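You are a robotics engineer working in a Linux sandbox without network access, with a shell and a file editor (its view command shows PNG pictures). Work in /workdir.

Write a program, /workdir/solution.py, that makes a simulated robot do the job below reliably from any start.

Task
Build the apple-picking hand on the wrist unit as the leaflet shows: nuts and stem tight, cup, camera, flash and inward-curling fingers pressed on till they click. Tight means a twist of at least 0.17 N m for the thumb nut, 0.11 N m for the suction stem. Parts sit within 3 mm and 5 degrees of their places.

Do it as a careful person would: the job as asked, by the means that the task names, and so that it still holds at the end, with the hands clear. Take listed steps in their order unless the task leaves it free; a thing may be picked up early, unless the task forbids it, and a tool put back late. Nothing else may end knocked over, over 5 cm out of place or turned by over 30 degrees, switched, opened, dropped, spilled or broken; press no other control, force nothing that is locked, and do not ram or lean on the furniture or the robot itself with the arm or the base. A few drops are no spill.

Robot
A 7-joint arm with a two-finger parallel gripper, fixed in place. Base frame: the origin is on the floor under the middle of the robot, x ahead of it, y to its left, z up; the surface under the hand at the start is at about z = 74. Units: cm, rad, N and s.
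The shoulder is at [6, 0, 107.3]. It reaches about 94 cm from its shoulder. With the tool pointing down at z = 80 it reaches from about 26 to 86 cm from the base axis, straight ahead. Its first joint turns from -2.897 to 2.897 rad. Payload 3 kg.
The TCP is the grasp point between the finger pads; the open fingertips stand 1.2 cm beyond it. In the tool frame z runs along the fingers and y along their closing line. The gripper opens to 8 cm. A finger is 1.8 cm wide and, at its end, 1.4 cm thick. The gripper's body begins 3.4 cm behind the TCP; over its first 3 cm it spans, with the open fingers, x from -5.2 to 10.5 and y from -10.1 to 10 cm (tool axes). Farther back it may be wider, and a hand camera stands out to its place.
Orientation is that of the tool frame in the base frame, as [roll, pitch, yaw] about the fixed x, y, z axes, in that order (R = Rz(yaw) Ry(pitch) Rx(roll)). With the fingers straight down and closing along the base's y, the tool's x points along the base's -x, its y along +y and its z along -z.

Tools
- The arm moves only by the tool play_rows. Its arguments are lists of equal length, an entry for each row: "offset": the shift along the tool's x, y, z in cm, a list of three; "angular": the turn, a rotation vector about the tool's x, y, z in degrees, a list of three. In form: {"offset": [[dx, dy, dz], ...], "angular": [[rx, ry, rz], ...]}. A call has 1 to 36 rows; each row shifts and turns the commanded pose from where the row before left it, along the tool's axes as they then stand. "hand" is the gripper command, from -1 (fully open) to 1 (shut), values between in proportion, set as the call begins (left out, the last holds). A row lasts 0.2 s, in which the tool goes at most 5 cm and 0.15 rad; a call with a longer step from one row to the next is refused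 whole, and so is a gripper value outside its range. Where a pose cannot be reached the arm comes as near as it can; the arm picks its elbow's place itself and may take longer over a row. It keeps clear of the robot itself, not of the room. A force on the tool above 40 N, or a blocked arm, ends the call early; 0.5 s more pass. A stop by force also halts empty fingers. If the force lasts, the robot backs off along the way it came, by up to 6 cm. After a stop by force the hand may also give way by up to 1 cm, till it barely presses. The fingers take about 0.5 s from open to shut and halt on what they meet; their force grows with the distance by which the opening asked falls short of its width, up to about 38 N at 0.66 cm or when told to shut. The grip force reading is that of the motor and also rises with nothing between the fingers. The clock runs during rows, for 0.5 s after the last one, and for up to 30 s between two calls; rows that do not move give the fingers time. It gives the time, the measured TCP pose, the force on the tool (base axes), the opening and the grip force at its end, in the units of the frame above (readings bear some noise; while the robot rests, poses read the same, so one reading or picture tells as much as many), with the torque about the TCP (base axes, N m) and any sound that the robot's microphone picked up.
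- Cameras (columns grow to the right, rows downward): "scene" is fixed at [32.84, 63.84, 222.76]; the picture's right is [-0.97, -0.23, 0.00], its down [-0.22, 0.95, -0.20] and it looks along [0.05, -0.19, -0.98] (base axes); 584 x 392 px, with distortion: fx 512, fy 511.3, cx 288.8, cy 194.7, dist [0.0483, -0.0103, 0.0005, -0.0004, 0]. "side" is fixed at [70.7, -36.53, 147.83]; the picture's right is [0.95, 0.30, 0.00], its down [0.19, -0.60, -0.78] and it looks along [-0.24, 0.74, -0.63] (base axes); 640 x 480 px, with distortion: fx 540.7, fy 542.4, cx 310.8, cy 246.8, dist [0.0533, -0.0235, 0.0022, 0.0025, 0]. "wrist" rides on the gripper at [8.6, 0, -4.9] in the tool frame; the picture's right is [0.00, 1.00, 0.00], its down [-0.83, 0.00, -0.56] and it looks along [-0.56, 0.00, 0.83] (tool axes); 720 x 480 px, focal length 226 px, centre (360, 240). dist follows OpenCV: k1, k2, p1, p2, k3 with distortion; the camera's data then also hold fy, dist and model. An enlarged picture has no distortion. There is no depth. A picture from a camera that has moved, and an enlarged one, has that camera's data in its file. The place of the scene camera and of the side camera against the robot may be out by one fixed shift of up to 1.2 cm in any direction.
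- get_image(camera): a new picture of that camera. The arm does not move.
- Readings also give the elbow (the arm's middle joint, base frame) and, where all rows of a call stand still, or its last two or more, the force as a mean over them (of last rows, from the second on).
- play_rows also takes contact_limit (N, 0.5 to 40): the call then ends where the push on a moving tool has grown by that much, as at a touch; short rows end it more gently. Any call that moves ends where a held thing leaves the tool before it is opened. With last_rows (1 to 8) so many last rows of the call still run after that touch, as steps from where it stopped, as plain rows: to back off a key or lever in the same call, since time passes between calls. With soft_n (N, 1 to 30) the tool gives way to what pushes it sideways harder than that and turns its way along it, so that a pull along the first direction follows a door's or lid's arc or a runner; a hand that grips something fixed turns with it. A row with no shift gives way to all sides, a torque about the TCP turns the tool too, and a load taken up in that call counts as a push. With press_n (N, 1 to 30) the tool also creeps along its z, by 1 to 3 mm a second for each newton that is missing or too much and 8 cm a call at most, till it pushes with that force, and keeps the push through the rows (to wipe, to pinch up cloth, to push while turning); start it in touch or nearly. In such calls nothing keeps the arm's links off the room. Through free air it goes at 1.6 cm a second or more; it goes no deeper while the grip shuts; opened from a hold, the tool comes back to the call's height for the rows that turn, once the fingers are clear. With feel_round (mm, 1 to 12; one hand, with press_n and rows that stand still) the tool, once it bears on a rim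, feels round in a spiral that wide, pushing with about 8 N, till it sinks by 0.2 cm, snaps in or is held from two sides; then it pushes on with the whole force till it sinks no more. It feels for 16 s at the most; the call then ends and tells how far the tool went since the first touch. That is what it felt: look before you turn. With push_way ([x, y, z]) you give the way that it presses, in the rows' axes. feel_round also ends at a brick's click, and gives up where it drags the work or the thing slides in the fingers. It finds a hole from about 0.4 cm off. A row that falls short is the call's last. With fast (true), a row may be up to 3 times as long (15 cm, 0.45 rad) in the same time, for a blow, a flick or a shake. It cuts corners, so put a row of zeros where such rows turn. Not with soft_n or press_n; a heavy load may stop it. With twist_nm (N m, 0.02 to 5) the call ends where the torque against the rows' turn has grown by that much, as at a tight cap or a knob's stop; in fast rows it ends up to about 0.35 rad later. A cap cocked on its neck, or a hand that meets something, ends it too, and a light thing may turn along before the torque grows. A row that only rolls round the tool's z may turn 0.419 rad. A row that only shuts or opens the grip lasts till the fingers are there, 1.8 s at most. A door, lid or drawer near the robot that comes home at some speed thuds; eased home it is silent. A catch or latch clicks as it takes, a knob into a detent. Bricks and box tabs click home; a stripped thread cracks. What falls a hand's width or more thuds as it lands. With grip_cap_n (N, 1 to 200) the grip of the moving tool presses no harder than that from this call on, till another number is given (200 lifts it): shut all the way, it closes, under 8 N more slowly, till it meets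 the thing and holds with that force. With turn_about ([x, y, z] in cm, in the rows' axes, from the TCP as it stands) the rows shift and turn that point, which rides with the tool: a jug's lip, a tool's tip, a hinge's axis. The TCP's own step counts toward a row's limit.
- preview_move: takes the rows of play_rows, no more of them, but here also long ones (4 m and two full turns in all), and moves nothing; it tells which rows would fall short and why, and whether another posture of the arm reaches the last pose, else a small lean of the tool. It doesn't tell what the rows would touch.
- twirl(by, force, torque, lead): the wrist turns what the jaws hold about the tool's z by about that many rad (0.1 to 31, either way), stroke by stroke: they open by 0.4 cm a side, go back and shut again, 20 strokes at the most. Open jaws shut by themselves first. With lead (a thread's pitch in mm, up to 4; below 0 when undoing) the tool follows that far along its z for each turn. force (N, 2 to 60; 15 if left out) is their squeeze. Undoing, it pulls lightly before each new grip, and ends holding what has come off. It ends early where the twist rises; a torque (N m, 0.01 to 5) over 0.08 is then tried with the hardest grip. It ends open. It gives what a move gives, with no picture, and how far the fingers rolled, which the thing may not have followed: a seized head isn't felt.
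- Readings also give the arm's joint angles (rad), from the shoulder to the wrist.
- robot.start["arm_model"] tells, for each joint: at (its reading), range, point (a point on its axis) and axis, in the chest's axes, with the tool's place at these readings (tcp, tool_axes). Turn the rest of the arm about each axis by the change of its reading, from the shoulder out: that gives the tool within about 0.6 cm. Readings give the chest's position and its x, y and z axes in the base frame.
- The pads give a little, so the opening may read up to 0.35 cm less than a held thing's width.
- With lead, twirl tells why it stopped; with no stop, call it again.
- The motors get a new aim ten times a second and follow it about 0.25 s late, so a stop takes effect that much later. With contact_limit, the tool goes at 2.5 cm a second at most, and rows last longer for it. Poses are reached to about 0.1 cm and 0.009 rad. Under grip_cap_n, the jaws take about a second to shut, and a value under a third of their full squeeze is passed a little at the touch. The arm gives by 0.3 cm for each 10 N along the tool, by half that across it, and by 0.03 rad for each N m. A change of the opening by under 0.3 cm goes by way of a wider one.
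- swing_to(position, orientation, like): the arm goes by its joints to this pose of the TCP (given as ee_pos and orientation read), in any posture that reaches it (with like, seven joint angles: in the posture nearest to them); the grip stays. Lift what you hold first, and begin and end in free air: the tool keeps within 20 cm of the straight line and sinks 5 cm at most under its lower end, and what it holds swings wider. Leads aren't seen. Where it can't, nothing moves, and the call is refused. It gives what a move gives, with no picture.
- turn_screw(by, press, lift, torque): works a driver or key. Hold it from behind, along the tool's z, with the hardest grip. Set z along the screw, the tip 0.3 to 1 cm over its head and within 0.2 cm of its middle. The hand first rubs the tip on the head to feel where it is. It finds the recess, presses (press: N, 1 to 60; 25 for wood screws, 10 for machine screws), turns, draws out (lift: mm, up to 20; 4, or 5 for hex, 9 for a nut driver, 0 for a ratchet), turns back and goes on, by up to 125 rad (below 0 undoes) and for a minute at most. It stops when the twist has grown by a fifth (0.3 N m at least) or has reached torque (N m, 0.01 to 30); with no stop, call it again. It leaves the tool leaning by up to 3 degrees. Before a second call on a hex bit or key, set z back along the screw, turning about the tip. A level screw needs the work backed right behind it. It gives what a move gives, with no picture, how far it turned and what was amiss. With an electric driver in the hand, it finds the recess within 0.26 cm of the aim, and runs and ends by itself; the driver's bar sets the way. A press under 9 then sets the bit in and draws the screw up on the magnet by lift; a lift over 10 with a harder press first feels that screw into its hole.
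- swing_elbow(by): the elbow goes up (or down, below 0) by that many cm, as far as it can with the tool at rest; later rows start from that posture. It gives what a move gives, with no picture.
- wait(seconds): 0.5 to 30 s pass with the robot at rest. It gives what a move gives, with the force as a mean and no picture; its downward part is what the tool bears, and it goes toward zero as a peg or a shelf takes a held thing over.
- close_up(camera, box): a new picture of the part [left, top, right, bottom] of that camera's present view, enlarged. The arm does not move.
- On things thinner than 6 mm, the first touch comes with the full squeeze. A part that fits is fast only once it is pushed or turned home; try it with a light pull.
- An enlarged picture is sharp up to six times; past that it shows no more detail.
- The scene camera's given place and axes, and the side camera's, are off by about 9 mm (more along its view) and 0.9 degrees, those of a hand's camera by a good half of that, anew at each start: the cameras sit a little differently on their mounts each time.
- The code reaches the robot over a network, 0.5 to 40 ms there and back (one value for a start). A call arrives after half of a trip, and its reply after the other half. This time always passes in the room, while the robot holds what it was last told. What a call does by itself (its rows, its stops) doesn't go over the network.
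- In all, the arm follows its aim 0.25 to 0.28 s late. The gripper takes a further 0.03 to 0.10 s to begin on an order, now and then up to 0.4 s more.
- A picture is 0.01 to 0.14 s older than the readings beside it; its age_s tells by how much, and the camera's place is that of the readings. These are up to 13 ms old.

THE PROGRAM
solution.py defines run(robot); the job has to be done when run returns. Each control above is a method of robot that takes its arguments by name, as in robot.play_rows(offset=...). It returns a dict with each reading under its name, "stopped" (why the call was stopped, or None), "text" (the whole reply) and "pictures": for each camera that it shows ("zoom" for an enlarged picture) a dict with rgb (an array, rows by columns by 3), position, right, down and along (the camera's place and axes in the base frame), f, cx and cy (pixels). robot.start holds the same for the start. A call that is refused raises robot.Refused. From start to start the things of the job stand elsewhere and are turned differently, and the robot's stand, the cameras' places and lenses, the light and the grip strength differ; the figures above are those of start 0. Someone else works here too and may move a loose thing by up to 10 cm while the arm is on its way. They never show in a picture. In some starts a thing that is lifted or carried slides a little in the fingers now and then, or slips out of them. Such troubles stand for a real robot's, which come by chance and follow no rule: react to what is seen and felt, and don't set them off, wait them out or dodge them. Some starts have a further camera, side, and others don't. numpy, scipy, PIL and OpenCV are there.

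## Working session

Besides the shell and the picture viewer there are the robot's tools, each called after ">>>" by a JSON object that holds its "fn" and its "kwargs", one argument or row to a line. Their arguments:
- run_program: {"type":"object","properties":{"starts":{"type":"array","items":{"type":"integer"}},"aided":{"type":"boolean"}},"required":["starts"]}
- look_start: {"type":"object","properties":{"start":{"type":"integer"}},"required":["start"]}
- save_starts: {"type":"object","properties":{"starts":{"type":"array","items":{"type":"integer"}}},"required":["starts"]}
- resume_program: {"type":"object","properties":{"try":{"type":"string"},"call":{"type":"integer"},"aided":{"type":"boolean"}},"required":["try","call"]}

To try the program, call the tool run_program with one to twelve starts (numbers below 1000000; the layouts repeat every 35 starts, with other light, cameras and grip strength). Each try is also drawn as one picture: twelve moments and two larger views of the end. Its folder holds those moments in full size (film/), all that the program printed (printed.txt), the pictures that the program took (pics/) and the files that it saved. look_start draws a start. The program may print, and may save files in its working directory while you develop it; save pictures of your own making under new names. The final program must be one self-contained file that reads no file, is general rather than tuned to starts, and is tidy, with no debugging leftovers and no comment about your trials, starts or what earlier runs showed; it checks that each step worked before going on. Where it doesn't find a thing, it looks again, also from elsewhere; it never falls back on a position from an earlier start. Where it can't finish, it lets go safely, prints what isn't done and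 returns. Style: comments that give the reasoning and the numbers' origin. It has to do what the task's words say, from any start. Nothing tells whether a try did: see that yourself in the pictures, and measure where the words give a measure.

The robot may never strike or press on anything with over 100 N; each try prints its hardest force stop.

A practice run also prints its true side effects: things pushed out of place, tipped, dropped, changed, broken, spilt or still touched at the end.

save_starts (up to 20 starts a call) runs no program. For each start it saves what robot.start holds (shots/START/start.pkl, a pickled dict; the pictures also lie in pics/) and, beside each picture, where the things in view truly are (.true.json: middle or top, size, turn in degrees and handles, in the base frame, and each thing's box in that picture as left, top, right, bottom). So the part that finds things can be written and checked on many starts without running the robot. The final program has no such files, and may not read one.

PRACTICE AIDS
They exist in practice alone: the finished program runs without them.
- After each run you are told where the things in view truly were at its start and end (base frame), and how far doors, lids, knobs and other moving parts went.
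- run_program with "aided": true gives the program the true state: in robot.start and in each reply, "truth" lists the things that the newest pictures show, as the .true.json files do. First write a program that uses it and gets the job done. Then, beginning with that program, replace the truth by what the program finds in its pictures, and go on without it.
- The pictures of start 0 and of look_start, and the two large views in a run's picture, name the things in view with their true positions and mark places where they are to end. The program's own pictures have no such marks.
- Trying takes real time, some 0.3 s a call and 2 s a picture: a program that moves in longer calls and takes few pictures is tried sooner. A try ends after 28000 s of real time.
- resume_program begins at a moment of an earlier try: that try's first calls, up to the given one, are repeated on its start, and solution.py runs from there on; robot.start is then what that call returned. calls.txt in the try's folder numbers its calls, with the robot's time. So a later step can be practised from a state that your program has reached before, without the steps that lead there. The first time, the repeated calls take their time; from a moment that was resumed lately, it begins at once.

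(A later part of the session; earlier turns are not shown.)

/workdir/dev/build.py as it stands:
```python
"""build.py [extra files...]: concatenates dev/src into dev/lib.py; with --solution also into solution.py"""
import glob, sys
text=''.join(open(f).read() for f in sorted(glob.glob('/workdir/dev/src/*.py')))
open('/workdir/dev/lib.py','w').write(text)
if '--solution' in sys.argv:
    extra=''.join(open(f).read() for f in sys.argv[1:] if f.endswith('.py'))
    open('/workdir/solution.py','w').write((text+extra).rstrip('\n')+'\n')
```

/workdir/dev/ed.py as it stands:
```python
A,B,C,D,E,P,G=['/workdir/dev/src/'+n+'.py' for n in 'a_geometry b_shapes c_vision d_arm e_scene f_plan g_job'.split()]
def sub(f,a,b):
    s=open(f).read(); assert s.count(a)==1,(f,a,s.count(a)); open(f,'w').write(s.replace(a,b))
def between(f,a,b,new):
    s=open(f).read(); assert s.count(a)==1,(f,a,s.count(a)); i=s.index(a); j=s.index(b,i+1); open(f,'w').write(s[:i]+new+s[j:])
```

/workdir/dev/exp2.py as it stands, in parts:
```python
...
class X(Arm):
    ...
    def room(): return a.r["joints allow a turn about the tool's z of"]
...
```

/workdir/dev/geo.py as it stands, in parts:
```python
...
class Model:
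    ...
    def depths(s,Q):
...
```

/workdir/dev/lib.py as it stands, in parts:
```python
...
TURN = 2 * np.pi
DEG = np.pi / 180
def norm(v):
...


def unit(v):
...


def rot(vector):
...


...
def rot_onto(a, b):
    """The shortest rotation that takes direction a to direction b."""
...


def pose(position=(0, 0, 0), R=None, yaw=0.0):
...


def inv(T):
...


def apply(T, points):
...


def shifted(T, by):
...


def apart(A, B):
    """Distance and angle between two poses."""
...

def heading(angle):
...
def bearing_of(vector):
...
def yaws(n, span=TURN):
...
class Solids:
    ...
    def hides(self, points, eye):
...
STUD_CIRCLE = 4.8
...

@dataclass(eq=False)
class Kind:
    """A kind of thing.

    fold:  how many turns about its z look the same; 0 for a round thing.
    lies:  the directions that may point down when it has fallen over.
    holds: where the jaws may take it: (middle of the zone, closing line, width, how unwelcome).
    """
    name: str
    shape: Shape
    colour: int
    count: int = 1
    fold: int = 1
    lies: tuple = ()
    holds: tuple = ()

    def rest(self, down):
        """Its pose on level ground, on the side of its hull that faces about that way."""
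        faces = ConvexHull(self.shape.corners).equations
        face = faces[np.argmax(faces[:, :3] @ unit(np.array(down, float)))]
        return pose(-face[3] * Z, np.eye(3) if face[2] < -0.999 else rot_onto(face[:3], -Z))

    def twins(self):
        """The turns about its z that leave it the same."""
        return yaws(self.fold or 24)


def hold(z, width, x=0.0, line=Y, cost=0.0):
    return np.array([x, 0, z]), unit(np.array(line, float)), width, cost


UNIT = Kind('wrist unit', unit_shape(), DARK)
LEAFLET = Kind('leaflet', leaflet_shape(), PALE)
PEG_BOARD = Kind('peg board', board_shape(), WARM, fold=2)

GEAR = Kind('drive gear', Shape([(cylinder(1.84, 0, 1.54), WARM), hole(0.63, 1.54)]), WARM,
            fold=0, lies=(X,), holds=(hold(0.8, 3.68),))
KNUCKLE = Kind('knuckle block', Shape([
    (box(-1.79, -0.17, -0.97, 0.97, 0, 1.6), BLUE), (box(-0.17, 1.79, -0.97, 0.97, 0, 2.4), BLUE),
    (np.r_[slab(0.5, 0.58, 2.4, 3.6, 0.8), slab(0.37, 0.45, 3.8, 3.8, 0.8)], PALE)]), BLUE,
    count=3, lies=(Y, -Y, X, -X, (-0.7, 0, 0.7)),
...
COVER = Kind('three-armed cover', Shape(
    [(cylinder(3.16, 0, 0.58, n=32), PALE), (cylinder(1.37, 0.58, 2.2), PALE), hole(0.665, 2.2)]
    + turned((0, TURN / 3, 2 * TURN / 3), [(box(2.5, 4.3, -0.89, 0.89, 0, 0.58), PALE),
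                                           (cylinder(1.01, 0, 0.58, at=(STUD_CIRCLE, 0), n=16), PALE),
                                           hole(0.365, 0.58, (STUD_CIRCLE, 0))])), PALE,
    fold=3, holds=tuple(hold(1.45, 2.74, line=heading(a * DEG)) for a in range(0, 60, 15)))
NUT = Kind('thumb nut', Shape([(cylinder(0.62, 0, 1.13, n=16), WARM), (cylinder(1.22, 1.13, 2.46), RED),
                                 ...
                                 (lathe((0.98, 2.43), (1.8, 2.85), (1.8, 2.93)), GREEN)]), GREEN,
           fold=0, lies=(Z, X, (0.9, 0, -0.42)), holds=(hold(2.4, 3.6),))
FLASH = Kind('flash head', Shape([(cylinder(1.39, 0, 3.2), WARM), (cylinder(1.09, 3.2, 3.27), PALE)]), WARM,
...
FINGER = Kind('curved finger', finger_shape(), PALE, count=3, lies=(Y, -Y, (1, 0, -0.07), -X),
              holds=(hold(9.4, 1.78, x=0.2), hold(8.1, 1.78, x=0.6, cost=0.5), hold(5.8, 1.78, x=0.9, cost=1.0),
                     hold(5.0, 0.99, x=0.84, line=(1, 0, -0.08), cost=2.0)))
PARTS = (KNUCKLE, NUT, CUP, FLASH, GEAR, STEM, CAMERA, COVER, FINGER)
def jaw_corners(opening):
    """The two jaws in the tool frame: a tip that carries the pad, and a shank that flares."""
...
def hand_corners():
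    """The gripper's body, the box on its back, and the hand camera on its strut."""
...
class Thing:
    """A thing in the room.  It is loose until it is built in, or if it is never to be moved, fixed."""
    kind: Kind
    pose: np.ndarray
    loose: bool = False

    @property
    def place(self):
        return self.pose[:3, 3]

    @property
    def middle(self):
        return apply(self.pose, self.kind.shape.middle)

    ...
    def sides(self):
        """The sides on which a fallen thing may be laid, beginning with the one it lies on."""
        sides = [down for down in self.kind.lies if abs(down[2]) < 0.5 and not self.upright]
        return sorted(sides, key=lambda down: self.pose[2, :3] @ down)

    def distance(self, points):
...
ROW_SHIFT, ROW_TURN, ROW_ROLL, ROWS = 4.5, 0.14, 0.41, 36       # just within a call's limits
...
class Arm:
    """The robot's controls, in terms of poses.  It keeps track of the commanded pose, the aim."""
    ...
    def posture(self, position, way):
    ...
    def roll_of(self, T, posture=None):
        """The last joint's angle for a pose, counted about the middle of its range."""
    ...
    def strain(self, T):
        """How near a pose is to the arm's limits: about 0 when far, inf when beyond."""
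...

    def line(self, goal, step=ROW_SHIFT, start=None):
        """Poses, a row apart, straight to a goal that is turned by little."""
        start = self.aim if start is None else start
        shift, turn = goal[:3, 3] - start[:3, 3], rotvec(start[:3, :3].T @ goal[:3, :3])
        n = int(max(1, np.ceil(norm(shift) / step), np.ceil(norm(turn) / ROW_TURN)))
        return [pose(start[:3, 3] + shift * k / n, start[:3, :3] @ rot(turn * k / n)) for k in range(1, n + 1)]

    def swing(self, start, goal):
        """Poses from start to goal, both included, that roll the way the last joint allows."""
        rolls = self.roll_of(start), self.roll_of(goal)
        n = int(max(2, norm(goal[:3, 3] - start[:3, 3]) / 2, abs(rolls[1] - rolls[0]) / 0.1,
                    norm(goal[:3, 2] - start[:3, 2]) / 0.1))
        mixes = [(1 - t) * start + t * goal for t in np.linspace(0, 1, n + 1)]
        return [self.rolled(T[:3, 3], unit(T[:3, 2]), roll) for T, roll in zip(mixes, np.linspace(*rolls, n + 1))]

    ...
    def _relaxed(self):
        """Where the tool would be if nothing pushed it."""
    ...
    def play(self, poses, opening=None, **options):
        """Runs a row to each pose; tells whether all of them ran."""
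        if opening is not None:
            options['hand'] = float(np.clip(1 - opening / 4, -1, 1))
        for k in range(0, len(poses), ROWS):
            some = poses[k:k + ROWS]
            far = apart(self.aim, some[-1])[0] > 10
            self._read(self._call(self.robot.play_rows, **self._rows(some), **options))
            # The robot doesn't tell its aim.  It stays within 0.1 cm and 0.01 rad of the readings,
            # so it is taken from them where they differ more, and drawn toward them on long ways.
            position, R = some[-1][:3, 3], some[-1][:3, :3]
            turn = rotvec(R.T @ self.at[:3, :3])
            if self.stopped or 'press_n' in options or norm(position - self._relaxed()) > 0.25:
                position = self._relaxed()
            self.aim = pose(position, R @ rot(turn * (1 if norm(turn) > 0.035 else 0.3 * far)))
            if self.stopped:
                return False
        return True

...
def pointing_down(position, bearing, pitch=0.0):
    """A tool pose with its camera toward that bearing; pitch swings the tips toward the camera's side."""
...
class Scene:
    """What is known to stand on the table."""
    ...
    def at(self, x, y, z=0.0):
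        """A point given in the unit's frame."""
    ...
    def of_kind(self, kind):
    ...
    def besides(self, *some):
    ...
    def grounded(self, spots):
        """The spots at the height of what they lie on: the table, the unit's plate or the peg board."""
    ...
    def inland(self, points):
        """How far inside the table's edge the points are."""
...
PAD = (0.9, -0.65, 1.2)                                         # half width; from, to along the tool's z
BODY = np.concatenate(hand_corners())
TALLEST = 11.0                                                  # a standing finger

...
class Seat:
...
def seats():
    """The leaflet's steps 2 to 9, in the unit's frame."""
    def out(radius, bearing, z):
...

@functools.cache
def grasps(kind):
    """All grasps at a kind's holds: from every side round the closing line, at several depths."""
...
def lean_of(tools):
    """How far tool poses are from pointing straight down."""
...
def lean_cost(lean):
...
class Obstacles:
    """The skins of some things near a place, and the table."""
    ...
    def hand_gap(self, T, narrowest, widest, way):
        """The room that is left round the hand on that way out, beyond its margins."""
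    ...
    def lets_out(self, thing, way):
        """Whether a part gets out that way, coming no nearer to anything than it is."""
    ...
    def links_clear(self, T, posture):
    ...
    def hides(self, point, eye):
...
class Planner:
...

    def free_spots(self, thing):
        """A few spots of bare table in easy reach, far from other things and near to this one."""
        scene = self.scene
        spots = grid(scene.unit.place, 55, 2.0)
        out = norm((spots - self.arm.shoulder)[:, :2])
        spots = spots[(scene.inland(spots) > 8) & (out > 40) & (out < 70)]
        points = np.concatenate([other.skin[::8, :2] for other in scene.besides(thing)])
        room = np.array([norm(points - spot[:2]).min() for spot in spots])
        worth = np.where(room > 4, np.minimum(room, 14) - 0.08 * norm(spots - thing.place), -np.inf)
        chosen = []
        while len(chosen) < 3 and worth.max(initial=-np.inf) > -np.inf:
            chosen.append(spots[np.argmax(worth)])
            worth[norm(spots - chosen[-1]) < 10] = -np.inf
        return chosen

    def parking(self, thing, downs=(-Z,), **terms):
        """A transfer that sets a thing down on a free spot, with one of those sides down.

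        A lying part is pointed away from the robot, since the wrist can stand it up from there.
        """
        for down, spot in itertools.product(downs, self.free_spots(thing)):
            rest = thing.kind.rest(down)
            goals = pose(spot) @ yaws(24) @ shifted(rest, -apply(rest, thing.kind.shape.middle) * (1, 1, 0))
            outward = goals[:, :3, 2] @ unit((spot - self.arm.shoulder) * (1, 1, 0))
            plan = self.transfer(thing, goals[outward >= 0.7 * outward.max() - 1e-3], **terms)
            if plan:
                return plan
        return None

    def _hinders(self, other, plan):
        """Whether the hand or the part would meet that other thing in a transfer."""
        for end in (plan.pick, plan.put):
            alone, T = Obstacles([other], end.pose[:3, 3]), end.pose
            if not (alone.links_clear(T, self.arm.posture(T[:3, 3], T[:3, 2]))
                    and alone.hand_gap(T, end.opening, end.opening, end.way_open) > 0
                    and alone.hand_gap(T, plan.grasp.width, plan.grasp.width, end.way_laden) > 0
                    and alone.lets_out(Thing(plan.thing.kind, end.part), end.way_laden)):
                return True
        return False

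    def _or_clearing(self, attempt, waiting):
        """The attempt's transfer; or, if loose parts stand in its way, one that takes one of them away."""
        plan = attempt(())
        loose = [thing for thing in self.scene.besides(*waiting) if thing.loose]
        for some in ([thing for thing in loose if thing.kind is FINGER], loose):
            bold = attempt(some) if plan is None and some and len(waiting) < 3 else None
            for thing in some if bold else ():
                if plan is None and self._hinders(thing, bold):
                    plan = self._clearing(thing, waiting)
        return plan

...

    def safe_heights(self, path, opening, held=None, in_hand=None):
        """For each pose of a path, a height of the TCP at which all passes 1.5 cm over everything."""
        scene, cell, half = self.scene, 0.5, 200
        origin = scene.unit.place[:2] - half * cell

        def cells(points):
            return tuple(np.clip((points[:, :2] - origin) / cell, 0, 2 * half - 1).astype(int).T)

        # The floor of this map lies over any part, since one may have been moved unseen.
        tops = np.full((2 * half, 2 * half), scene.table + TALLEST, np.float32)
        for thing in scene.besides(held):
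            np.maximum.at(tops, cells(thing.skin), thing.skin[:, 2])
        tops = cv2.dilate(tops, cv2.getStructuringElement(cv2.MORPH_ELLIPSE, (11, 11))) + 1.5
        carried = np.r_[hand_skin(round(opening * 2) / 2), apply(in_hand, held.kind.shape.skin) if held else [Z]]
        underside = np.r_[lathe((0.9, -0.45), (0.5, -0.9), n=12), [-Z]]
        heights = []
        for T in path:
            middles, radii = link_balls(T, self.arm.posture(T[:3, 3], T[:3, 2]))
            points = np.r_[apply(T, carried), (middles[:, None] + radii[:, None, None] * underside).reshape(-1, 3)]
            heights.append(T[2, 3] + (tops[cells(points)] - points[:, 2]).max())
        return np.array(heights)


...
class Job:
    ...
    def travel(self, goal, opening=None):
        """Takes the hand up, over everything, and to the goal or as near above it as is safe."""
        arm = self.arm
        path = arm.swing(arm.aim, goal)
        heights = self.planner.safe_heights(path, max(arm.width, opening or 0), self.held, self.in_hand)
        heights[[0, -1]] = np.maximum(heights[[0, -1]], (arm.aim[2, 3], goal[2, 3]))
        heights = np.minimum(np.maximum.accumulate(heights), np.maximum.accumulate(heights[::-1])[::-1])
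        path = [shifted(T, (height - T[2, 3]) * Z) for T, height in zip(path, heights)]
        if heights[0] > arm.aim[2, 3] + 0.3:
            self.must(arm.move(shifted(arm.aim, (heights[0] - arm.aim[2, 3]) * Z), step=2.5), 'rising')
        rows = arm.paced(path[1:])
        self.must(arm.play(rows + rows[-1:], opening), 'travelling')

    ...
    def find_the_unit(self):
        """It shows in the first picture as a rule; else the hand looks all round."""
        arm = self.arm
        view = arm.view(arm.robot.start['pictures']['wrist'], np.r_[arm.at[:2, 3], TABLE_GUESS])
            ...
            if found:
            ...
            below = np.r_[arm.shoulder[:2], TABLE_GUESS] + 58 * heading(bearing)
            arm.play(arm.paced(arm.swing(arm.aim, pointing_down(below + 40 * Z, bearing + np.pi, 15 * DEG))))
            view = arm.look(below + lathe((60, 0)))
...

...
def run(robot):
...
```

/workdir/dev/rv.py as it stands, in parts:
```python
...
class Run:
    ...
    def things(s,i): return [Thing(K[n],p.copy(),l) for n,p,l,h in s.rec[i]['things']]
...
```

View /tmp/o.png

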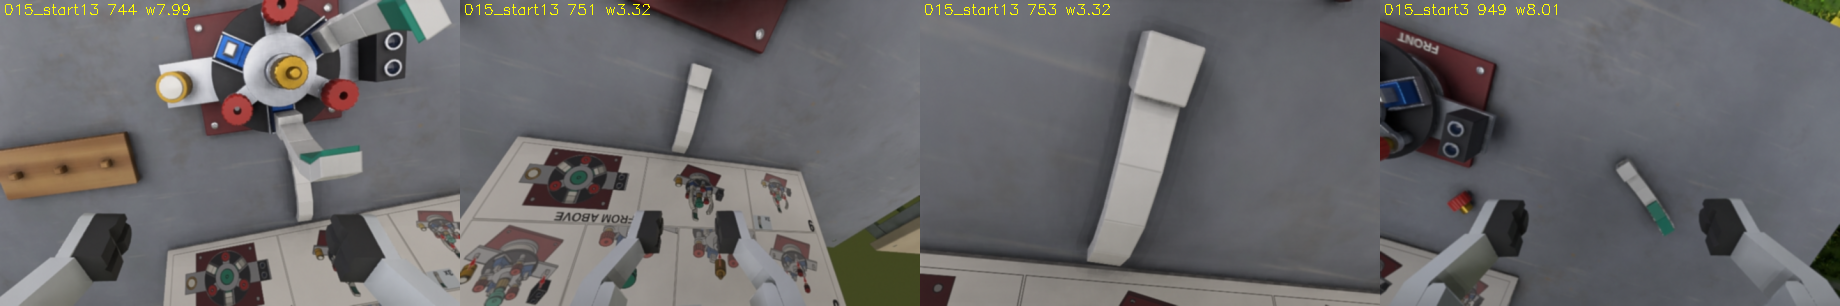

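```bash
cd /workdir/dev; cat > /tmp/e1.py <<'E'
from ed import *
# ---- shapes
sub(B,"""    def rest(self, down):
        \"\"\"Its pose on level ground, on the side of its hull that faces about that way.\"\"\"
        faces = ConvexHull(self.shape.corners).equations
        face = faces[np.argmax(faces[:, :3] @ unit(np.array(down, float)))]
        return pose(-face[3] * Z, np.eye(3) if face[2] < -0.999 else rot_onto(face[:3], -Z))
""","""    def set_down(self, R):
        \"\"\"Its pose in that attitude, touching level ground with its middle over the origin.\"\"\"
        return pose(-np.r_[R[:2] @ self.shape.middle, (self.shape.corners @ R[2]).min()], R)

    def rest(self, down):
        \"\"\"Its pose on level ground, on the side of its hull that faces about that way.\"\"\"
        normals = ConvexHull(self.shape.corners).equations[:, :3]
        normal = normals[np.argmax(normals @ unit(np.array(down, float)))]
        return self.set_down(np.eye(3) if normal[2] < -0.999 else rot_onto(normal, -Z))
""")
sub(B,"""    fold=3, holds=tuple(hold(1.45, 2.74, line=heading(a * DEG)) for a in range(0, 60, 15)))""",
"""    fold=3, lies=(Z,),
    holds=(*(hold(1.45, 2.74, line=heading(a * DEG)) for a in range(0, 60, 15)),
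           hold(0.29, 2.02, x=STUD_CIRCLE, cost=6.0)))""")
sub(B,"""    \"\"\"A thing in the room.  It is loose until it is built in, or if it is never to be moved, fixed.\"\"\"
    kind: Kind
    pose: np.ndarray
    loose: bool = False
""","""    \"\"\"A thing in the room.  A part is loose till it is built in, and parked once it is put on a free spot.\"\"\"
    kind: Kind
    pose: np.ndarray
    loose: bool = False
    parked: bool = False
""")
sub(B,"""        \"\"\"The sides on which a fallen thing may be laid, beginning with the one it lies on.\"\"\"
        sides = [down for down in self.kind.lies if abs(down[2]) < 0.5 and not self.upright]
        return sorted(sides, key=lambda down: self.pose[2, :3] @ down)
""","""        \"\"\"The rests in which a fallen thing may be laid on a side, beginning with the one it is in.\"\"\"
        sides = [down for down in self.kind.lies if abs(down[2]) < 0.5 and not self.upright]
        return [self.kind.rest(down) for down in sorted(sides, key=lambda down: self.pose[2, :3] @ down)]
""")
# ---- arm
sub(D,"""    def swing(self, start, goal):
        \"\"\"Poses from start to goal, both included, that roll the way the last joint allows.\"\"\"
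        rolls = self.roll_of(start), self.roll_of(goal)
""","""    def swing(self, goal):
        \"\"\"Poses from the aim to a goal, both included, that roll the way the last joint allows.

        Near that joint's limits the elbow gives way, so only its reading tells on which side it is.
        \"\"\"
        start = self.aim
        rolls = [self.roll_of(start), self.roll_of(goal)]
        rolls[0] += TURN * round((self.last_joint - rolls[0]) / TURN)
""")
sub(D,"""    def line(self, goal, step=ROW_SHIFT, start=None):
        \"\"\"Poses, a row apart, straight to a goal that is turned by little.\"\"\"
        start = self.aim if start is None else start
""","""    def line(self, goal, step=ROW_SHIFT):
        \"\"\"Poses, a row apart, straight to a goal that is turned by little.\"\"\"
        start = self.aim
""")
sub(D,"""            if self.stopped or 'press_n' in options or norm(position - self._relaxed()) > 0.25:
                position = self._relaxed()
""","""            miss = norm(position - self._relaxed())
            if not (self.stopped or 'press_n' in options) and (miss > 1.5 or norm(turn) > 0.15):
                self.stopped = 'the arm falls short'
            if self.stopped or 'press_n' in options or miss > 0.25:
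                position = self._relaxed()
""")
sub(G,"path = arm.swing(arm.aim, goal)","path = arm.swing(goal)")
sub(G,"arm.swing(arm.aim, pointing_down(","arm.swing(pointing_down(")

# ---- planner
between(P,"@dataclass(eq=False)\nclass Grasp:","@functools.cache\ndef hand_skin",'''@dataclass(eq=False)
class Grasp:
    pose: np.ndarray        # of the tool, in the part's frame
    width: float
    cost: float = 0.0
    rough: bool = False     # whether the part may turn as the jaws close


def tools_round(kind, middle, line, way, pitches, backs):
    """Tool poses at a point of a part, pitched from a way about the closing line and drawn back.

    Each comes with the part's surface between the pads, in the tool's frame.
    """
    surface = np.r_[kind.shape.edge, kind.shape.face]
    for pitch, back in itertools.product(np.radians(pitches), backs):
        z = rot(pitch * line) @ way
        T = pose(middle - back * z, np.c_[np.cross(line, z), line, z])
        p = apply(inv(T), surface)
        yield T, back, p[(np.abs(p[:, 0]) < PAD[0]) & (p[:, 2] > PAD[1]) & (p[:, 2] < PAD[2])]


@functools.cache
def grasps(kind):
    """All grasps at a kind's holds: from every side round the closing line, at several depths."""
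    found = []
    for middle, line, width, cost in kind.holds:
        for y in (line, -line)[:2 if kind.fold else 1]:
            for T, back, p in tools_round(kind, middle, y, unit(y[2] * y - Z), range(0, 360, 15), np.arange(6) * 0.3):
                touched = [p[side * p[:, 1] > width / 2 - 0.07] for side in (1, -1)]
                if min(map(len, touched)) < 3:
                    continue
                # A firm grasp touches along some length, and not just with the pads' very ends.
                span = min(norm(np.ptp(t[:, ::2], axis=0)) for t in touched)
                depth = min(PAD[2] - t[:, 2].min() for t in touched)
                if span > 0.55 and depth > 0.4:
                    weak = 1.5 * max(0, 1.2 - span) + 2 * max(0, 1.1 - depth)
                    found.append(Grasp(T, width, cost + 0.3 * back + weak))
    return found


def rough_grasps(thing):
    """Grasps with level jaws from all round, that take a part however it lies.

    They are the worse the less the pads meet it face to face, and the less they reach over it.
    """
    kind, found = thing.kind, []
    axes, down = yaws(24)[:, :3, 0] @ thing.pose[:3, :3], -thing.pose[2, :3]
    middles = [hold[0] for hold in kind.holds] if kind.shape.radius > 4 else [kind.shape.face.mean(0)]
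    for middle, y in itertools.product(np.unique(middles, axis=0), axes):
        for T, _, p in tools_round(kind, middle, y, down, (0, 20, -20, 40, -40), (0.3, 0.8, 1.3, 1.8)):
            if len(p) > 20:
                low, high = p[:, 1].min(), p[:, 1].max()
                a, b = p[p[:, 1] < low + 0.15], p[p[:, 1] > high - 0.15]
                askew = norm((a.mean(0) - b.mean(0))[::2]) / (high - low)
                depth = PAD[2] - max(a[:, 2].min(), b[:, 2].min())
                if askew < 0.8 and depth > 0.4 and 0.8 < high - low < 7:
                    cost = 6 * askew + 3 * max(0, 1.1 - depth)
                    found.append(Grasp(T @ pose((low + high) / 2 * Y), high - low, cost, rough=True))
    return found


def tips(kind, rest, line):
    """The poses, tipped about a line, in which a part may be let go and will drop into that rest.

    Its weight must still be rising 10 degrees farther on.  Each pose is given in the
    frame of the resting part, with the height that the weight falls.
    """
    found = [(pose(), 0.0)]
    for step in (10 * DEG, -10 * DEG):
        poses = [kind.set_down(rest[:3, :3] @ rot(k * step * line)) for k in range(9)]
        heights = [apply(T, kind.shape.face.mean(0))[2] for T in poses]
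        for k in itertools.takewhile(lambda k: heights[k - 1] < heights[k] < heights[k + 1], range(1, 8)):
            found.append((inv(poses[0]) @ poses[k], heights[k] - heights[0]))
    return found


''')
between(P,"@dataclass\nclass End:","    def free_spots(",'''@dataclass
class End:
    """The hand at one end of a transfer, the part in it and at rest, and the open and laden hand's ways out."""
    pose: np.ndarray
    part: np.ndarray
    opening: float
    way_open: list
    way_laden: list
    cost: float
    rest: np.ndarray = None


@dataclass
class Transfer:
    thing: Thing
    grasp: Grasp
    pick: End
    put: End
    seat: Seat = None       # None where the part is only set down elsewhere


@dataclass
class Site:
    """Where a part is picked or put: its poses that serve alike, what is round it, its own ways out.

    The hand may lean up to lean there.  On the table the part may be let go a little tipped.
    """
    kind: Kind
    poses: np.ndarray
    around: Obstacles
    ways: list
    lean: float
    picking: bool
    tipping: bool = False
    known_tips: dict = field(default_factory=dict)

    def stances(self, grasp):
        """For each pose and tip that the lean allows: the cost, the part at rest and the part in the hand."""
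        line = tuple(grasp.pose[:3, 1])
        if line not in self.known_tips:
            self.known_tips[line] = tips(self.kind, self.poses[0], np.array(line)) if self.tipping else [(pose(), 0)]
        found = []
        for tip, fall in self.known_tips[line]:
            parts = self.poses @ tip
            leans = lean_of(parts @ grasp.pose)
            costs = lean_cost(leans) + (0.7 + 3 * fall) * (fall > 0)
            found += [(costs[k], self.poses[k], parts[k]) for k in np.flatnonzero(leans < self.lean)]
        return found


class Planner:
    """Chooses grasps and ways that keep the hand, the wrist and the part off everything else."""

    def __init__(self, scene, arm):
        self.scene, self.arm = scene, arm
        self.shunned = []   # tool poses that have gone wrong

    def _end(self, site, part, T, grasp):
        """The hand at T on the part in that pose, if there is room for it."""
        around, back = site.around, -T[:3, 2]
        ways = [[4 * Z]] if back[2] > 0.99 else [[4 * back], [4 * Z], [4 * unit(back * (1, 1, 0))]]
        laden = next((way for way in site.ways if around.hand_gap(T, grasp.width, grasp.width, way) > 0), None)
        if laden is None or not around.links_clear(T, self.arm.posture(T[:3, 3], T[:3, 2])):
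            return None
        thing = Thing(site.kind, part)
        itself = Obstacles([thing], thing.place)
        cost = (len(laden) > 1) + (site.picking and around.hides(thing.middle, apply(T, (8.6, 0, -9))))
        best = None
        for spare, way in itertools.product((1.6, 0.8), ways):
            opening = min(grasp.width + spare, 8.0)
            gap = around.hand_gap(T, opening, opening, way)
            end = End(T, part, opening, way, laden, cost + 3 * max(0, 0.4 - gap) + 0.5 * (site.picking and spare < 1))
            if gap > 0 and (not best or end.cost < best.cost - 0.1) and itself.hand_gap(T, opening, opening, way) > 0:
                best = end
        return best

    def _best_end(self, site, grasp, bound):
        """The cheapest end for a grasp at a site, if one is cheaper than the bound."""
        options = []
        for cost, rest, part in site.stances(grasp):
            T = part @ grasp.pose
            if cost < bound and (LOWEST @ T[2, :3]).min() + T[2, 3] > self.scene.table:
                shunned = sum(d < 1.5 and a < 0.5 for d, a in (apart(T, bad) for bad in self.shunned))
                options.append((cost + self.arm.strain(T) + 3 * shunned, rest, part))
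        best = None
        for cost, rest, part in sorted(options, key=lambda option: option[0]):
            if cost > bound - 0.3 * bool(best):
                break
            end = self._end(site, part, part @ grasp.pose, grasp)
            if end and cost + end.cost < bound:
                best, end.cost, end.rest = end, cost + end.cost, rest
                bound = end.cost
        return best

    def transfer(self, thing, goals, seat=None, lean=STEEPEST, ignoring=(), held=None, rough=False):
        """The cheapest way to bring a thing to one of those poses, or None.  Held is a grasp in use."""
        scene, kind, up = self.scene, thing.kind, [4 * Z]
        goal, at_pick = Thing(kind, goals[0]), scene.besides(thing, *ignoring)
        at_put = at_pick if seat else scene.besides(thing)
        # On the unit the part is meant to touch what is built; only loose things hinder it there.
        if not Obstacles([t for t in at_put if t.loose or not seat], goal.place).lets_out(goal, up):
            return None
        put_site = Site(kind, goals, Obstacles(at_put, goal.place, scene.table), [up], lean, False, not (seat or rough))
        pick_site = Site(kind, thing.pose @ kind.twins()[:1 if rough else None],
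                         Obstacles(at_pick, thing.place, scene.table), [up], STEEPEST, True)
        if not held and not pick_site.around.lets_out(thing, up):   # first out sideways from under a bracket
            outward = bearing_of(thing.place - scene.unit.place)
            slides = [[0.3 * Z, 0.3 * Z + 4 * heading(outward + a * DEG)] for a in (0, 30, -30, 60, -60, 90, -90)]
            pick_site.ways = [way for way in slides if pick_site.around.lets_out(thing, way)][:3]

        ranked = []
        for grasp in [held] if held else rough_grasps(thing) if rough else grasps(kind):
            least_pick = 0 if held else min((cost for cost, *_ in pick_site.stances(grasp)), default=np.inf)
            least_put = min((cost for cost, *_ in put_site.stances(grasp)), default=np.inf)
            ranked.append((grasp.cost + least_pick + least_put, least_put, grasp))
        best, bound, patience = None, 35.0, 8
        for least, least_put, grasp in sorted(ranked, key=lambda entry: entry[0]):
            patience -= bool(best)
            if least > bound - 0.3 or patience < 0:
                break
            pick = None if held else self._best_end(pick_site, grasp, bound - grasp.cost - least_put)
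            spent = grasp.cost + (pick.cost if pick else 0)
            put = (held or pick) and self._best_end(put_site, grasp, bound - spent)
            if put:
                best, bound = Transfer(thing, grasp, pick, put, seat), spent + put.cost
        return best

''')
sub(P,"""BODY = np.concatenate(hand_corners())
""","""LOWEST = np.concatenate(jaw_corners(2.0) + hand_corners())      # one of these comes nearest to the table
STEEPEST = 62 * DEG                                             # the tool's lean; more lays the wrist on the table
""")
between(P,"    def parking(","    def _hinders(",'''    def parking(self, thing, rests, **terms):
        """A transfer that sets a thing down on a free spot, in the first of those attitudes that can be had."""
        for rest, spot in itertools.product(rests, self.free_spots(thing)):
            goals = pose(spot) @ yaws(24) @ thing.kind.set_down(rest[:3, :3])
            plan = self.transfer(thing, goals, **terms)
            if plan:
                return plan
        return None

''')
between(P,"    def _or_clearing(","    def safe_heights(",'''    def _first_of(self, attempts, waiting):
        """The first attempt's transfer that can be had; or one that takes away a loose part which bars it."""
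        loose = [thing for thing in self.scene.besides(*waiting) if thing.loose]
        for attempt in attempts:
            plan = attempt(ignoring=())
            bold = attempt(ignoring=loose) if plan is None and loose and len(waiting) < 3 else None
            if bold:                            # it may do to take away the tall ones
                bold = attempt(ignoring=[thing for thing in loose if thing.kind is FINGER]) or bold
                for thing in loose:
                    if plan is None and self._hinders(thing, bold):
                        plan = self._clearing(thing, waiting)
            if plan:
                return plan
        return None

    def _clearing(self, thing, waiting):
        return self._first_of([functools.partial(self.parking, thing, [pose()] + thing.sides()),
                               functools.partial(self.parking, thing, [thing.pose], rough=True)], waiting + [thing])

    def next_transfer(self, thing, seat, target):
        """The next move toward seating that thing: the seating itself, or a move that prepares it."""
        if seat.torque:                         # the hand must be free to turn all round the thread
            tools = [pointing_down(apply(target, seat.grip * Z), a) for a in np.arange(24) * TURN / 24]
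            for other in self.scene.besides(thing):
                alone = Obstacles([other], target[:3, 3])
                if other.loose and min(alone.hand_gap(T, 2.0, 4.0, [Z]) for T in tools) < 0:
                    return self._clearing(other, [thing])
        seating = functools.partial(self.transfer, thing, shifted(target, seat.early * Z) @ thing.kind.twins(), seat)
        parking = functools.partial(self.parking, thing)
        # A part that can't go on as it is gripped is stood up on a free spot first.  One that can't
        # be stood up from where it is, is laid on its side there, or at least brought there somehow.
        return self._first_of([functools.partial(seating, 32 * DEG),
                               functools.partial(parking, [] if thing.parked and thing.upright else [pose()]),
                               seating,
                               functools.partial(parking, thing.sides()),
                               functools.partial(parking, [] if thing.parked else [thing.pose], rough=True)], [thing])

''')
E
python3 /tmp/e1.py; python3 build.py
cat > mc.py <<'E'
"""Planner-only trials on the surveyed scenes of earlier runs."""
from dbg import *
K={k.name:k for k in PARTS+(UNIT,LEAFLET,PEG_BOARD)}
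class R: pass
_c={}
def load(run,step=0):
    if run not in _c:
        d=pickle.load(open(sorted(glob.glob(f'/workdir/runs/{run}*/dev.pkl'))[-1],'rb')); _c[run]=d['ck']
    ck=_c[run][step]; st=int(run.split('start')[1]); r=R(); r.start=pickle.load(open(f'/workdir/shots/{st}/start.pkl','rb')); arm=Arm(r)
    T=[Thing(K[n],p.copy(),l) for n,p,l in ck['things']]; S=Scene(T[0]); S.things=T; S.outline=ck['outline']
    return S,arm,Planner(S,arm)
def stage(S,n):
    """Builds the first n steps in."""
    for seat in seats()[:n]:
        t=min((t for t in S.of_kind(seat.kind) if t.loose),key=lambda t:norm(t.place-S.unit.place)); t.pose=S.unit.pose@seat.pose; t.loose=False
def tag(plan):
    p=plan; tilt=np.degrees(np.arccos(np.clip(p.put.rest[2,2],-1,1))); tip=np.degrees(apart(p.put.rest,p.put.part)[1])
    return '%s%s%s[%.0f/%.0f%s]'%('S' if p.seat else 'R' if p.grasp.rough else 'P','' if p.seat else '%.0f'%tilt,'',lean_of(p.pick.pose)/DEG,lean_of(p.put.pose)/DEG,'+%.0f'%tip if tip>1 else '')
def solve(S,Pl,thing,seat,limit=7):
    target=S.unit.pose@seat.pose; out=[]
    for n in range(limit):
        plan=Pl.next_transfer(thing,seat,target)
        if plan is None: return False,out+['FAIL']
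        out.append(('' if plan.thing is thing else plan.thing.kind.name[-3:]+':')+tag(plan))
        plan.thing.pose=target if plan.seat else plan.put.rest; plan.thing.parked=True
        if plan.seat: plan.thing.loose=False; return True,out
    return False,out+['LOOP']
E
cat > t_dir.py <<'E'
from mc import *
# standing up from a free spot, by the direction of the part's z (0 = away from the robot)
for kind in PARTS:
  for down in kind.lies:
    if abs(down[2])>0.5 and kind is not COVER: continue
    row=[]; t0=time.time()
    for a in range(0,360,45):
        S,arm,Pl=load('015_start15'); S.things=S.things[:2]; t=Thing(kind,pose(S.at(-25,-10)),True); S.things.append(t)
        spot=Pl.free_spots(t)[0]; rest=kind.rest(down); out=bearing_of(spot-arm.shoulder)
        t.pose=pose(spot,yaw=out+a*DEG-bearing_of(rest[:3,2]))@rest
        p=Pl.parking(t,[pose()]); row.append(tag(p)[2:]+'%.0f'%(p.grasp.cost+p.pick.cost+p.put.cost) if p else '-')
    print(kind.name[-6:],np.array(down),' '.join(row),'%.1fs'%((time.time()-t0)/8),flush=True)
E
export OMP_NUM_THREADS=1 OPENBLAS_NUM_THREADS=1; python3 t_dir.py
```

```text
Traceback (most recent call last):
  File "/tmp/e1.py", line 1, in <module>
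    from ed import *
ModuleNotFoundError: No module named 'ed'
Traceback (most recent call last):
  File "/workdir/dev/t_dir.py", line 11, in <module>
    p=Pl.parking(t,[pose()]); row.append(tag(p)[2:]+'%.0f'%(p.grasp.cost+p.pick.cost+p.put.cost) if p else '-')
  File "/workdir/dev/lib.py", line 1440, in parking
    rest = thing.kind.rest(down)
  File "/workdir/dev/lib.py", line 321, in rest
    face = faces[np.argmax(faces[:, :3] @ unit(np.array(down, float)))]
                           ~~~~~~~~~~~~~^~~~~~~~~~~~~~~~~~~~~~~~~~~~~
ValueError: matmul: Input operand 1 has a mismatch in its core dimension 0, with gufunc signature (n?,k),(k,m?)->(n?,m?) (size 4 is different from 3)
```

```bash
cd /workdir/dev; export OMP_NUM_THREADS=1 OPENBLAS_NUM_THREADS=1 PYTHONPATH=/workdir/dev; python3 /tmp/e1.py && python3 build.py && python3 t_dir.py
```

```text
Traceback (most recent call last):
  File "/workdir/dev/t_dir.py", line 1, in <module>
    from mc import *
  File "/workdir/dev/mc.py", line 2, in <module>
    from dbg import *
  File "/workdir/dev/dbg.py", line 3, in <module>
    from lib import *
  File "/workdir/dev/lib.py", line 15, in <module>
    import cv2
ModuleNotFoundError: No module named 'cv2'
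```

```bash
cd /workdir/dev; echo "PP=$PYTHONPATH"; export OMP_NUM_THREADS=1 OPENBLAS_NUM_THREADS=1; python3 t_dir.py
```

```text
 block [0. 1. 0.] [30/40+20]9 [45/25+20]10 [45/25+20]10 [45/25+20]10 [30/40+20]11 [45/25+20]10 [30/40+20]9 [30/40+20]9 0.9s
 block [-0. -1. -0.] [30/30+30]9 [30/30+30]9 [30/30+30]9 [45/15+30]9 [30/30+30]11 [45/15+30]10 [30/30+30]9 [30/30+30]9 0.8s
 block [1. 0. 0.] [0/50+40]7 [45/5+40]7 [0/50+40]7 [0/50+40]7 [0/50+40]7 [0/50+40]7 [0/50+40]7 [0/50+40]7 0.7s
 block [-1. -0. -0.] [45/5+40]7 [45/5+40]7 [45/5+40]7 [45/5+40]7 [30/50+10]9 [45/5+40]7 [45/5+40]7 [45/5+40]7 0.9s
mb nut [1. 0. 0.] [30/50+10]8 [45/35+10]8 [45/35+10]8 [45/35+10]8 - [45/35+10]8 [30/50+10]8 [30/50+10]8 0.4s
mb nut [ 0.88  0.   -0.47] [2/50+10]5 [47/5+10]6 [2/50+10]5 [2/50+10]5 [2/50+10]5 [2/50+10]5 [2/50+10]5 [2/50+10]5 0.4s
on cup [1. 0. 0.] [30/40+20]7 [45/25+20]7 [45/25+20]7 [45/25+20]7 [21/55+20]10 [45/25+20]7 [30/40+20]7 [30/40+20]7 0.5s
on cup [ 0.9   0.   -0.42] [5/40+20]5 [50/5+10]5 [50/5+10]5 [50/5+10]5 [5/40+20]6 [5/40+20]5 [5/40+20]5 [5/40+20]5 0.8s
h head [1. 0. 0.] [0/60+30]8 [30/30+30]7 [0/60+30]8 [0/60+30]8 [0/60+30]8 [0/60+30]8 [0/60+30]8 [0/60+30]8 0.4s
e gear [1. 0. 0.] [30/0+60]7 [30/0+60]7 [30/0+60]7 [45/5+40]7 [0/30+60]7 [45/5+40]7 [30/0+60]7 [30/0+60]7 0.5s
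n stem [1. 0. 0.] [30/30+30]8 [30/30+30]7 [30/30+30]7 [45/15+30]8 - [45/15+30]8 [45/15+30]8 [45/15+30]8 0.5s
camera [1. 0. 0.] [0/60+30]7 [30/30+30]7 [0/60+30]7 [0/60+30]7 [0/60+30]7 [0/60+30]7 [0/60+30]7 [0/60+30]7 1.0s
camera [0. 1. 0.] [30/50+10]8 [45/5+40]7 [45/5+40]7 [45/5+40]7 [0/40+50]7 [45/5+40]7 [45/5+40]7 [45/5+40]7 0.7s
 cover [0. 0. 1.] [60/50+70]27 [60/50+70]26 - [60/50+70]26 [60/50+70]26 - [60/50+70]26 [60/50+70]26 2.6s
finger [0. 1. 0.] [30/60]9 [45/45]9 [45/45]9 [45/45]9 - [30/60]10 [30/60]9 [30/60]9 0.5s
finger [-0. -1. -0.] [30/60]9 [45/45]9 [45/45]9 [45/45]9 - [30/60]9 [30/60]9 [30/60]9 0.3s
finger [ 1.    0.   -0.07] [26/60]7 [26/60]6 [26/60]6 [41/45]7 [26/60]9 [41/45]7 [26/60]7 [26/60]7 0.4s
finger [-1. -0. -0.] [27/60]6 [27/60]6 [27/60]6 [42/45]6 [27/60]9 [42/45]7 [27/60]6 [27/60]6 0.4s
```

```bash
cd /workdir/dev; export OMP_NUM_THREADS=1 OPENBLAS_NUM_THREADS=1; cat > /workdir/dev/e2.py <<'E'
from ed import *
sub(P,"""    Its weight must still be rising 10 degrees farther on.  Each pose is given in the
    frame of the resting part, with the height that the weight falls.
""","""    Its weight must still be rising 10 degrees farther on.  Each pose is given in the
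    frame of the resting part, with a cost that grows with the angle and the fall.
""")
sub(P,"found.append((inv(poses[0]) @ poses[k], heights[k] - heights[0]))","found.append((inv(poses[0]) @ poses[k], 0.7 * k + 2 * (heights[k] - heights[0])))")
sub(P,"""        for tip, fall in self.known_tips[line]:
            parts = self.poses @ tip
            leans = lean_of(parts @ grasp.pose)
            costs = lean_cost(leans) + (0.7 + 3 * fall) * (fall > 0)
            found += [(costs[k], self.poses[k], parts[k]) for k in np.flatnonzero(leans < self.lean)]
""","""        for tip, cost in self.known_tips[line]:
            parts = self.poses @ tip
            leans = lean_of(parts @ grasp.pose)
            found += [(cost + lean_cost(leans[k]), self.poses[k], parts[k]) for k in np.flatnonzero(leans < self.lean)]
""")
sub(P,'''        """A transfer that sets a thing down on a free spot, in the first of those attitudes that can be had."""
''','''        """A transfer that sets a thing down on a free spot, in the first of those attitudes that can be had.

        A lying part isn't pointed at the robot, since the last joint would be at its end to stand it up.
        """
''')
sub(P,"""            plan = self.transfer(thing, goals, **terms)
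""","""            plan = self.transfer(thing, goals[goals[:, :3, 2] @ heading(bearing_of(spot - self.arm.shoulder)) > -0.4],
                                 **terms)
""")
E
python3 e2.py; python3 build.py
cat > t_mc.py <<'E'
from mc import *
RUNS=['014_start2','014_start11','014_start19','014_start4']+['015_start%d'%k for k in (3,10,13,15,16,17)]
def case(seed):
    rng=np.random.default_rng(seed); run=RUNS[seed%len(RUNS)]; n=int(rng.integers(15))
    S,arm,Pl=load(run); stage(S,n); seat=seats()[n]; kind=seat.kind
    t=min((t for t in S.of_kind(kind) if t.loose),key=lambda t:norm(t.place-S.unit.place)); src=t.place.copy()
    for _ in range(200):
        downs=(-Z,)*(kind is not FINGER)+kind.lies; down=downs[rng.integers(len(downs))]
        s=rng.uniform(0,1); spot=src*(1-s)+S.unit.place*s+np.r_[rng.normal(size=2)*4,0]; spot=S.grounded(spot[None])[0]
        t.pose=pose(spot,yaw=rng.uniform(0,TURN))@kind.rest(down)
        if S.inland(spot[None])[0]>3 and min(o.distance(t.skin).min() for o in S.besides(t))>-0.03: break
    return run,n,S,arm,Pl,t,seat,down
if __name__=='__main__':
  for seed in (range(int(sys.argv[1]),int(sys.argv[2])) if len(sys.argv)==3 else map(int,sys.argv[1].split(','))):
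    run,n,S,arm,Pl,t,seat,down=case(seed); u=apply(inv(S.unit.pose),t.middle); r=norm((t.middle-arm.shoulder)[:2]); t0=time.time()
    ok,out=solve(S,Pl,t,seat)
    print(seed,'ok ' if ok else 'BAD',run[4:],n,seat.kind.name[-6:],np.round(down,1),u.round(1),'r%.0f'%r,' '.join(out),'%.0fs'%(time.time()-t0),flush=True)
E
(timeout 560 python3 t_mc.py 0 100 > /tmp/m0.txt 2>&1 &) ; timeout 560 python3 t_mc.py 100 200 > /tmp/m1.txt 2>&1; cat /tmp/m0.txt /tmp/m1.txt | wc -l; grep -h -v ' ok ' /tmp/m0.txt /tmp/m1.txt; grep -h ' ok ' /tmp/m0.txt | head -30
```

```text
82
1 BAD start11 7 mb nut [ 0.9  0.  -0.5] [ 6.2 -2.   1.9] r53 FAIL 52s
12 BAD start19 9 on cup [0. 0. 1.] [-18.5  -2.6   1.5] r64 R180[0/0] FAIL 8s
19 BAD start17 8 n stem [-0. -0. -1.] [-7.6  2.5  2.4] r71 FAIL 15s
23 BAD start4 0 e gear [1. 0. 0.] [5.4 4.1 2.6] r67 FAIL 33s
28 BAD start16 9 on cup [0. 0. 1.] [-24.6  -2.8   1.5] r58 R180[0/0] FAIL 8s
30 BAD start2 1  block [-0.7  0.   0.7] [-11.2  -1.5   1. ] r58 FAIL 14s
33 BAD start4 13 finger [-0. -1. -0.] [-2.9  6.3  1.8] r68 FAIL 122s
100 BAD start2 11 h head [-0. -0. -1.] [10.5  0.6  1.6] r60 FAIL 142s
102 BAD start19 6 mb nut [ 0.9  0.  -0.5] [ 7.3 -3.9  1.9] r60 FAIL 26s
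117 BAD start15 1  block [-0. -0. -1.] [3.8 6.6 2.7] r74 FAIL 30s
124 BAD start3 13 finger [-1. -0. -0.] [ 12.8 -11.2   1.2] r54 ger:P0[0/0] ger:P0[0/0] ger:P0[0/0] ger:P0[0/0] ger:P0[0/0] ger:P0[0/0] ger:P0[0/0] LOOP 8s
0 ok  start2 12 finger [-0. -1. -0.] [ 3.7 16.5  1. ] r75 P90[0/0] P0[30/60] S[0/0] 5s
2 ok  start19 12 finger [-0. -1. -0.] [ 11.7 -20.7   1. ] r45 P0[45/45] S[0/0] 1s
3 ok  start4 12 finger [0. 1. 0.] [  3.8 -10.9   1. ] r52 R90[0/0] P0[30/60] S[0/0] 23s
4 ok  start3 10 camera [0. 0. 1.] [11.8  4.8  1.7] r70 R180[0/0] P90[45/25+20] P0[45/35+10] S[0/0] 14s
5 ok  start10 10 camera [1. 0. 0.] [11.8 -7.9  1.2] r54 R90[0/0] P0[30/50+10] S[0/0] 13s
6 ok  start13 6 mb nut [ 0.9  0.  -0.5] [15.1  1.   1.1] r63 S[48/15] 0s
7 ok  start15 14 finger [-0. -1. -0.] [21.5  0.9  1. ] r73 P90[0/0] P0[45/45] S[0/0] 2s
8 ok  start16 10 camera [-0. -0. -1.] [ 1.3 13.5  1.7] r73 P0[0/0] S[0/0] 6s
9 ok  start17 6 mb nut [0. 0. 1.] [13.  -9.1  1.2] r64 ead:P0[0/0] P90[30/30+30] P0[45/35+10] S[0/0] 11s
10 ok  start2 11 h head [0. 0. 1.] [10.5 -0.8  1.6] r59 P90[45/35+10] P0[45/35+10] S[0/0] 7s
11 ok  start11 2  block [-0. -0. -1.] [1.2 9.  1.9] r63 ger:P0[0/0] S[15/15] 2s
13 ok  start4 13 finger [-1. -0. -0.] [13.9  9.6  1.2] r74 P87[3/3] S[57/30] 5s
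14 ok  start3 2  block [-1. -0. -0.] [ -8.4 -12.1   1.8] r52 P0[0/60+30] S[0/0] 1s
15 ok  start10 13 finger [-1. -0. -0.] [15.4  8.3  1.2] r70 P87[3/3] S[57/30] 4s
16 ok  start13 8 n stem [1. 0. 0.] [-17.1  -2.6   1.2] r58 P90[0/0] P0[45/25+20] S[0/0] 5s
17 ok  start15 11 h head [0. 0. 1.] [ 18.3 -14.5   1.6] r57 P90[45/35+10] P0[30/30+30] S[0/0] 4s
18 ok  start16 13 finger [ 1.   0.  -0.1] [27.7  9.2  2.5] r78 S[56/30] 0s
20 ok  start2 13 finger [-0. -1. -0.] [  5.6 -13.3   1. ] r46 P90[0/0] P0[45/45] S[0/0] 5s
21 ok  start11 4  cover [0. 0. 1.] [-16.8   4.4   1.1] r59 tem:P0[0/0] P0[60/60+60] S[0/0] 17s
22 ok  start19 11 h head [1. 0. 0.] [ 20.1 -11.7   1.4] r56 P0[33/40+20] S[0/0] 1s
24 ok  start3 5 mb nut [1. 0. 0.] [ -2.  -13.6   1.2] r50 P90[21/5+10] P0[45/35+10] S[0/0] 3s
25 ok  start10 7 mb nut [1. 0. 0.] [16.3  5.4  1.2] r68 P90[0/0] S[30/60] 3s
26 ok  start13 12 finger [ 1.   0.  -0.1] [-4.2 -6.9  2.2] r52 P0[56/30] S[0/0] 1s
27 ok  start15 0 e gear [1. 0. 0.] [-1.7 -8.8  1.8] r58 P0[15/55+50] S[0/0] 2s
29 ok  start17 14 finger [0. 1. 0.] [20.3  0.5  1. ] r76 P90[0/0] P90[0/0] P90[0/0] P0[45/45] S[0/0] 7s
31 ok  start11 8 n stem [1. 0. 0.] [-16.9  -9.2   1.2] r46 P0[15/45+30] S[0/0] 2s
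32 ok  start19 13 finger [-0. -1. -0.] [ 7.9 -4.5  1.8] r60 P90[30/30] P0[30/60] S[0/0] 7s
34 ok  start3 0 e gear [-0. -0. -1.] [ 5.  10.5  0.8] r74 S[0/0] 1s
35 ok  start10 1  block [-0. -1. -0.] [-8.1 12.   1. ] r69 R90[0/0] P0[15/45+30] S[0/0] 18s
36 ok  start13 5 mb nut [-0. -0. -1.] [-0.1 -8.6  1.2] r50 ger:P0[0/0] S[30/30] 17s
```

```bash
cd /workdir/dev; export OMP_NUM_THREADS=1 OPENBLAS_NUM_THREADS=1; cat > e2.py <<'E'
from ed import *
sub(B,"holds=(hold(2.4, 3.6),))","holds=(hold(2.4, 3.6), hold(1.7, 3.6, cost=2.0)))")
sub(B,"""    \"\"\"A thing in the room.  A part is loose till it is built in, and parked once it is put on a free spot.\"\"\"
    kind: Kind
    pose: np.ndarray
    loose: bool = False
    parked: bool = False
""","""    \"\"\"A thing in the room.\"\"\"
    kind: Kind
    pose: np.ndarray
    loose: bool = False     # a part that isn't built in yet
    parked: int = 0         # how often it has been put on a free spot
""")
sub(P,"(0, 20, -20, 40, -40), (0.3, 0.8, 1.3, 1.8)","(0, 20, -20, 40, -40, 55, -55), (0.3, 0.8, 1.3, 1.8)")
sub(P,"""        loose = [thing for thing in self.scene.besides(*waiting) if thing.loose]
""","""        loose = [thing for thing in self.scene.besides(*waiting) if thing.loose and thing.parked < 2]
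""")
E
python3 e2.py; python3 build.py; sed -i 's/plan.thing.parked=True/plan.thing.parked+=1/' mc.py
cat > t_prof.py <<'E'
from t_mc import *
import cProfile,pstats
run,n,S,arm,Pl,t,seat,down=case(int(sys.argv[1]))
cProfile.run('print(solve(S,Pl,t,seat))','/tmp/p.out'); pstats.Stats('/tmp/p.out').sort_stats('cumtime').print_stats(28)
E
(python3 t_mc.py 12,28,124,1,102,117,29 > /tmp/m0.txt 2>&1 &); python3 t_prof.py 23 | cut -c1-150 | grep -v '^$' | head -36; sleep 60; cat /tmp/m0.txt
```

```text
(False, ['FAIL'])
Tue Dec 22 02:15:10 2026    /tmp/p.out
         7254019 function calls in 65.026 seconds
   Ordered by: cumulative time
   List reduced from 182 to 28 due to restriction <28>
   ncalls  tottime  percall  cumtime  percall filename:lineno(function)
        1    0.000    0.000   65.040   65.040 {built-in method builtins.exec}
        1    0.000    0.000   65.039   65.039 <string>:1(<module>)
        1    0.000    0.000   65.039   65.039 /workdir/dev/mc.py:19(solve)
        1    0.000    0.000   65.039   65.039 /workdir/dev/lib.py:1545(next_transfer)
        1    0.000    0.000   65.036   65.036 /workdir/dev/lib.py:1526(_first_of)
       22    0.119    0.005   64.626    2.938 /workdir/dev/lib.py:1454(transfer)
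        6    0.006    0.001   61.666   10.278 /workdir/dev/lib.py:1502(parking)
     3860    0.372    0.000   53.791    0.014 /workdir/dev/lib.py:1436(_best_end)
     3736    0.159    0.000   41.887    0.011 /workdir/dev/lib.py:1417(_end)
     3736    0.017    0.000   41.547    0.011 {built-in method builtins.next}
     3736    0.061    0.000   41.529    0.011 /workdir/dev/lib.py:1421(<genexpr>)
    11208    0.717    0.000   41.468    0.004 /workdir/dev/lib.py:1330(hand_gap)
    10732    8.309    0.001   35.644    0.003 /workdir/dev/lib.py:1320(_gap)
    10732    9.405    0.001   20.792    0.002 /workdir/dev/lib.py:138(distances)
    10732   11.387    0.001   11.387    0.001 {method 'reduceat' of 'numpy.ufunc' objects}
     5186    0.133    0.000   10.704    0.002 /workdir/dev/lib.py:790(strain)
     5186    1.805    0.000   10.007    0.002 /workdir/dev/lib.py:765(posture)
   349157    5.329    0.000    5.329    0.000 {method 'reduce' of 'numpy.ufunc' objects}
   117779    3.743    0.000    3.782    0.000 /workdir/dev/lib.py:60(apply)
    14228    1.545    0.000    3.678    0.000 /workdir/dev/lib.py:1397(stances)
      841    1.800    0.002    3.462    0.004 /workdir/dev/lib.py:128(__init__)
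    96607    0.963    0.000    3.110    0.000 /workdir/dev/lib.py:31(unit)
   130418    0.369    0.000    3.109    0.000 /workdir/dev/lib.py:27(norm)
    32256    0.192    0.000    2.762    0.000 {built-in method builtins.min}
12 BAD start19 9 on cup [0. 0. 1.] [-18.5  -2.6   1.5] r64 R180[0/0] FAIL 20s
28 BAD start16 9 on cup [0. 0. 1.] [-24.6  -2.8   1.5] r58 R180[0/0] FAIL 19s
124 ok  start3 13 finger [-1. -0. -0.] [ 12.8 -11.2   1.2] r54 ger:P0[0/0] ger:P0[0/0] P0[27/60] S[0/0] 6s
1 BAD start11 7 mb nut [ 0.9  0.  -0.5] [ 6.2 -2.   1.9] r53 FAIL 58s
```

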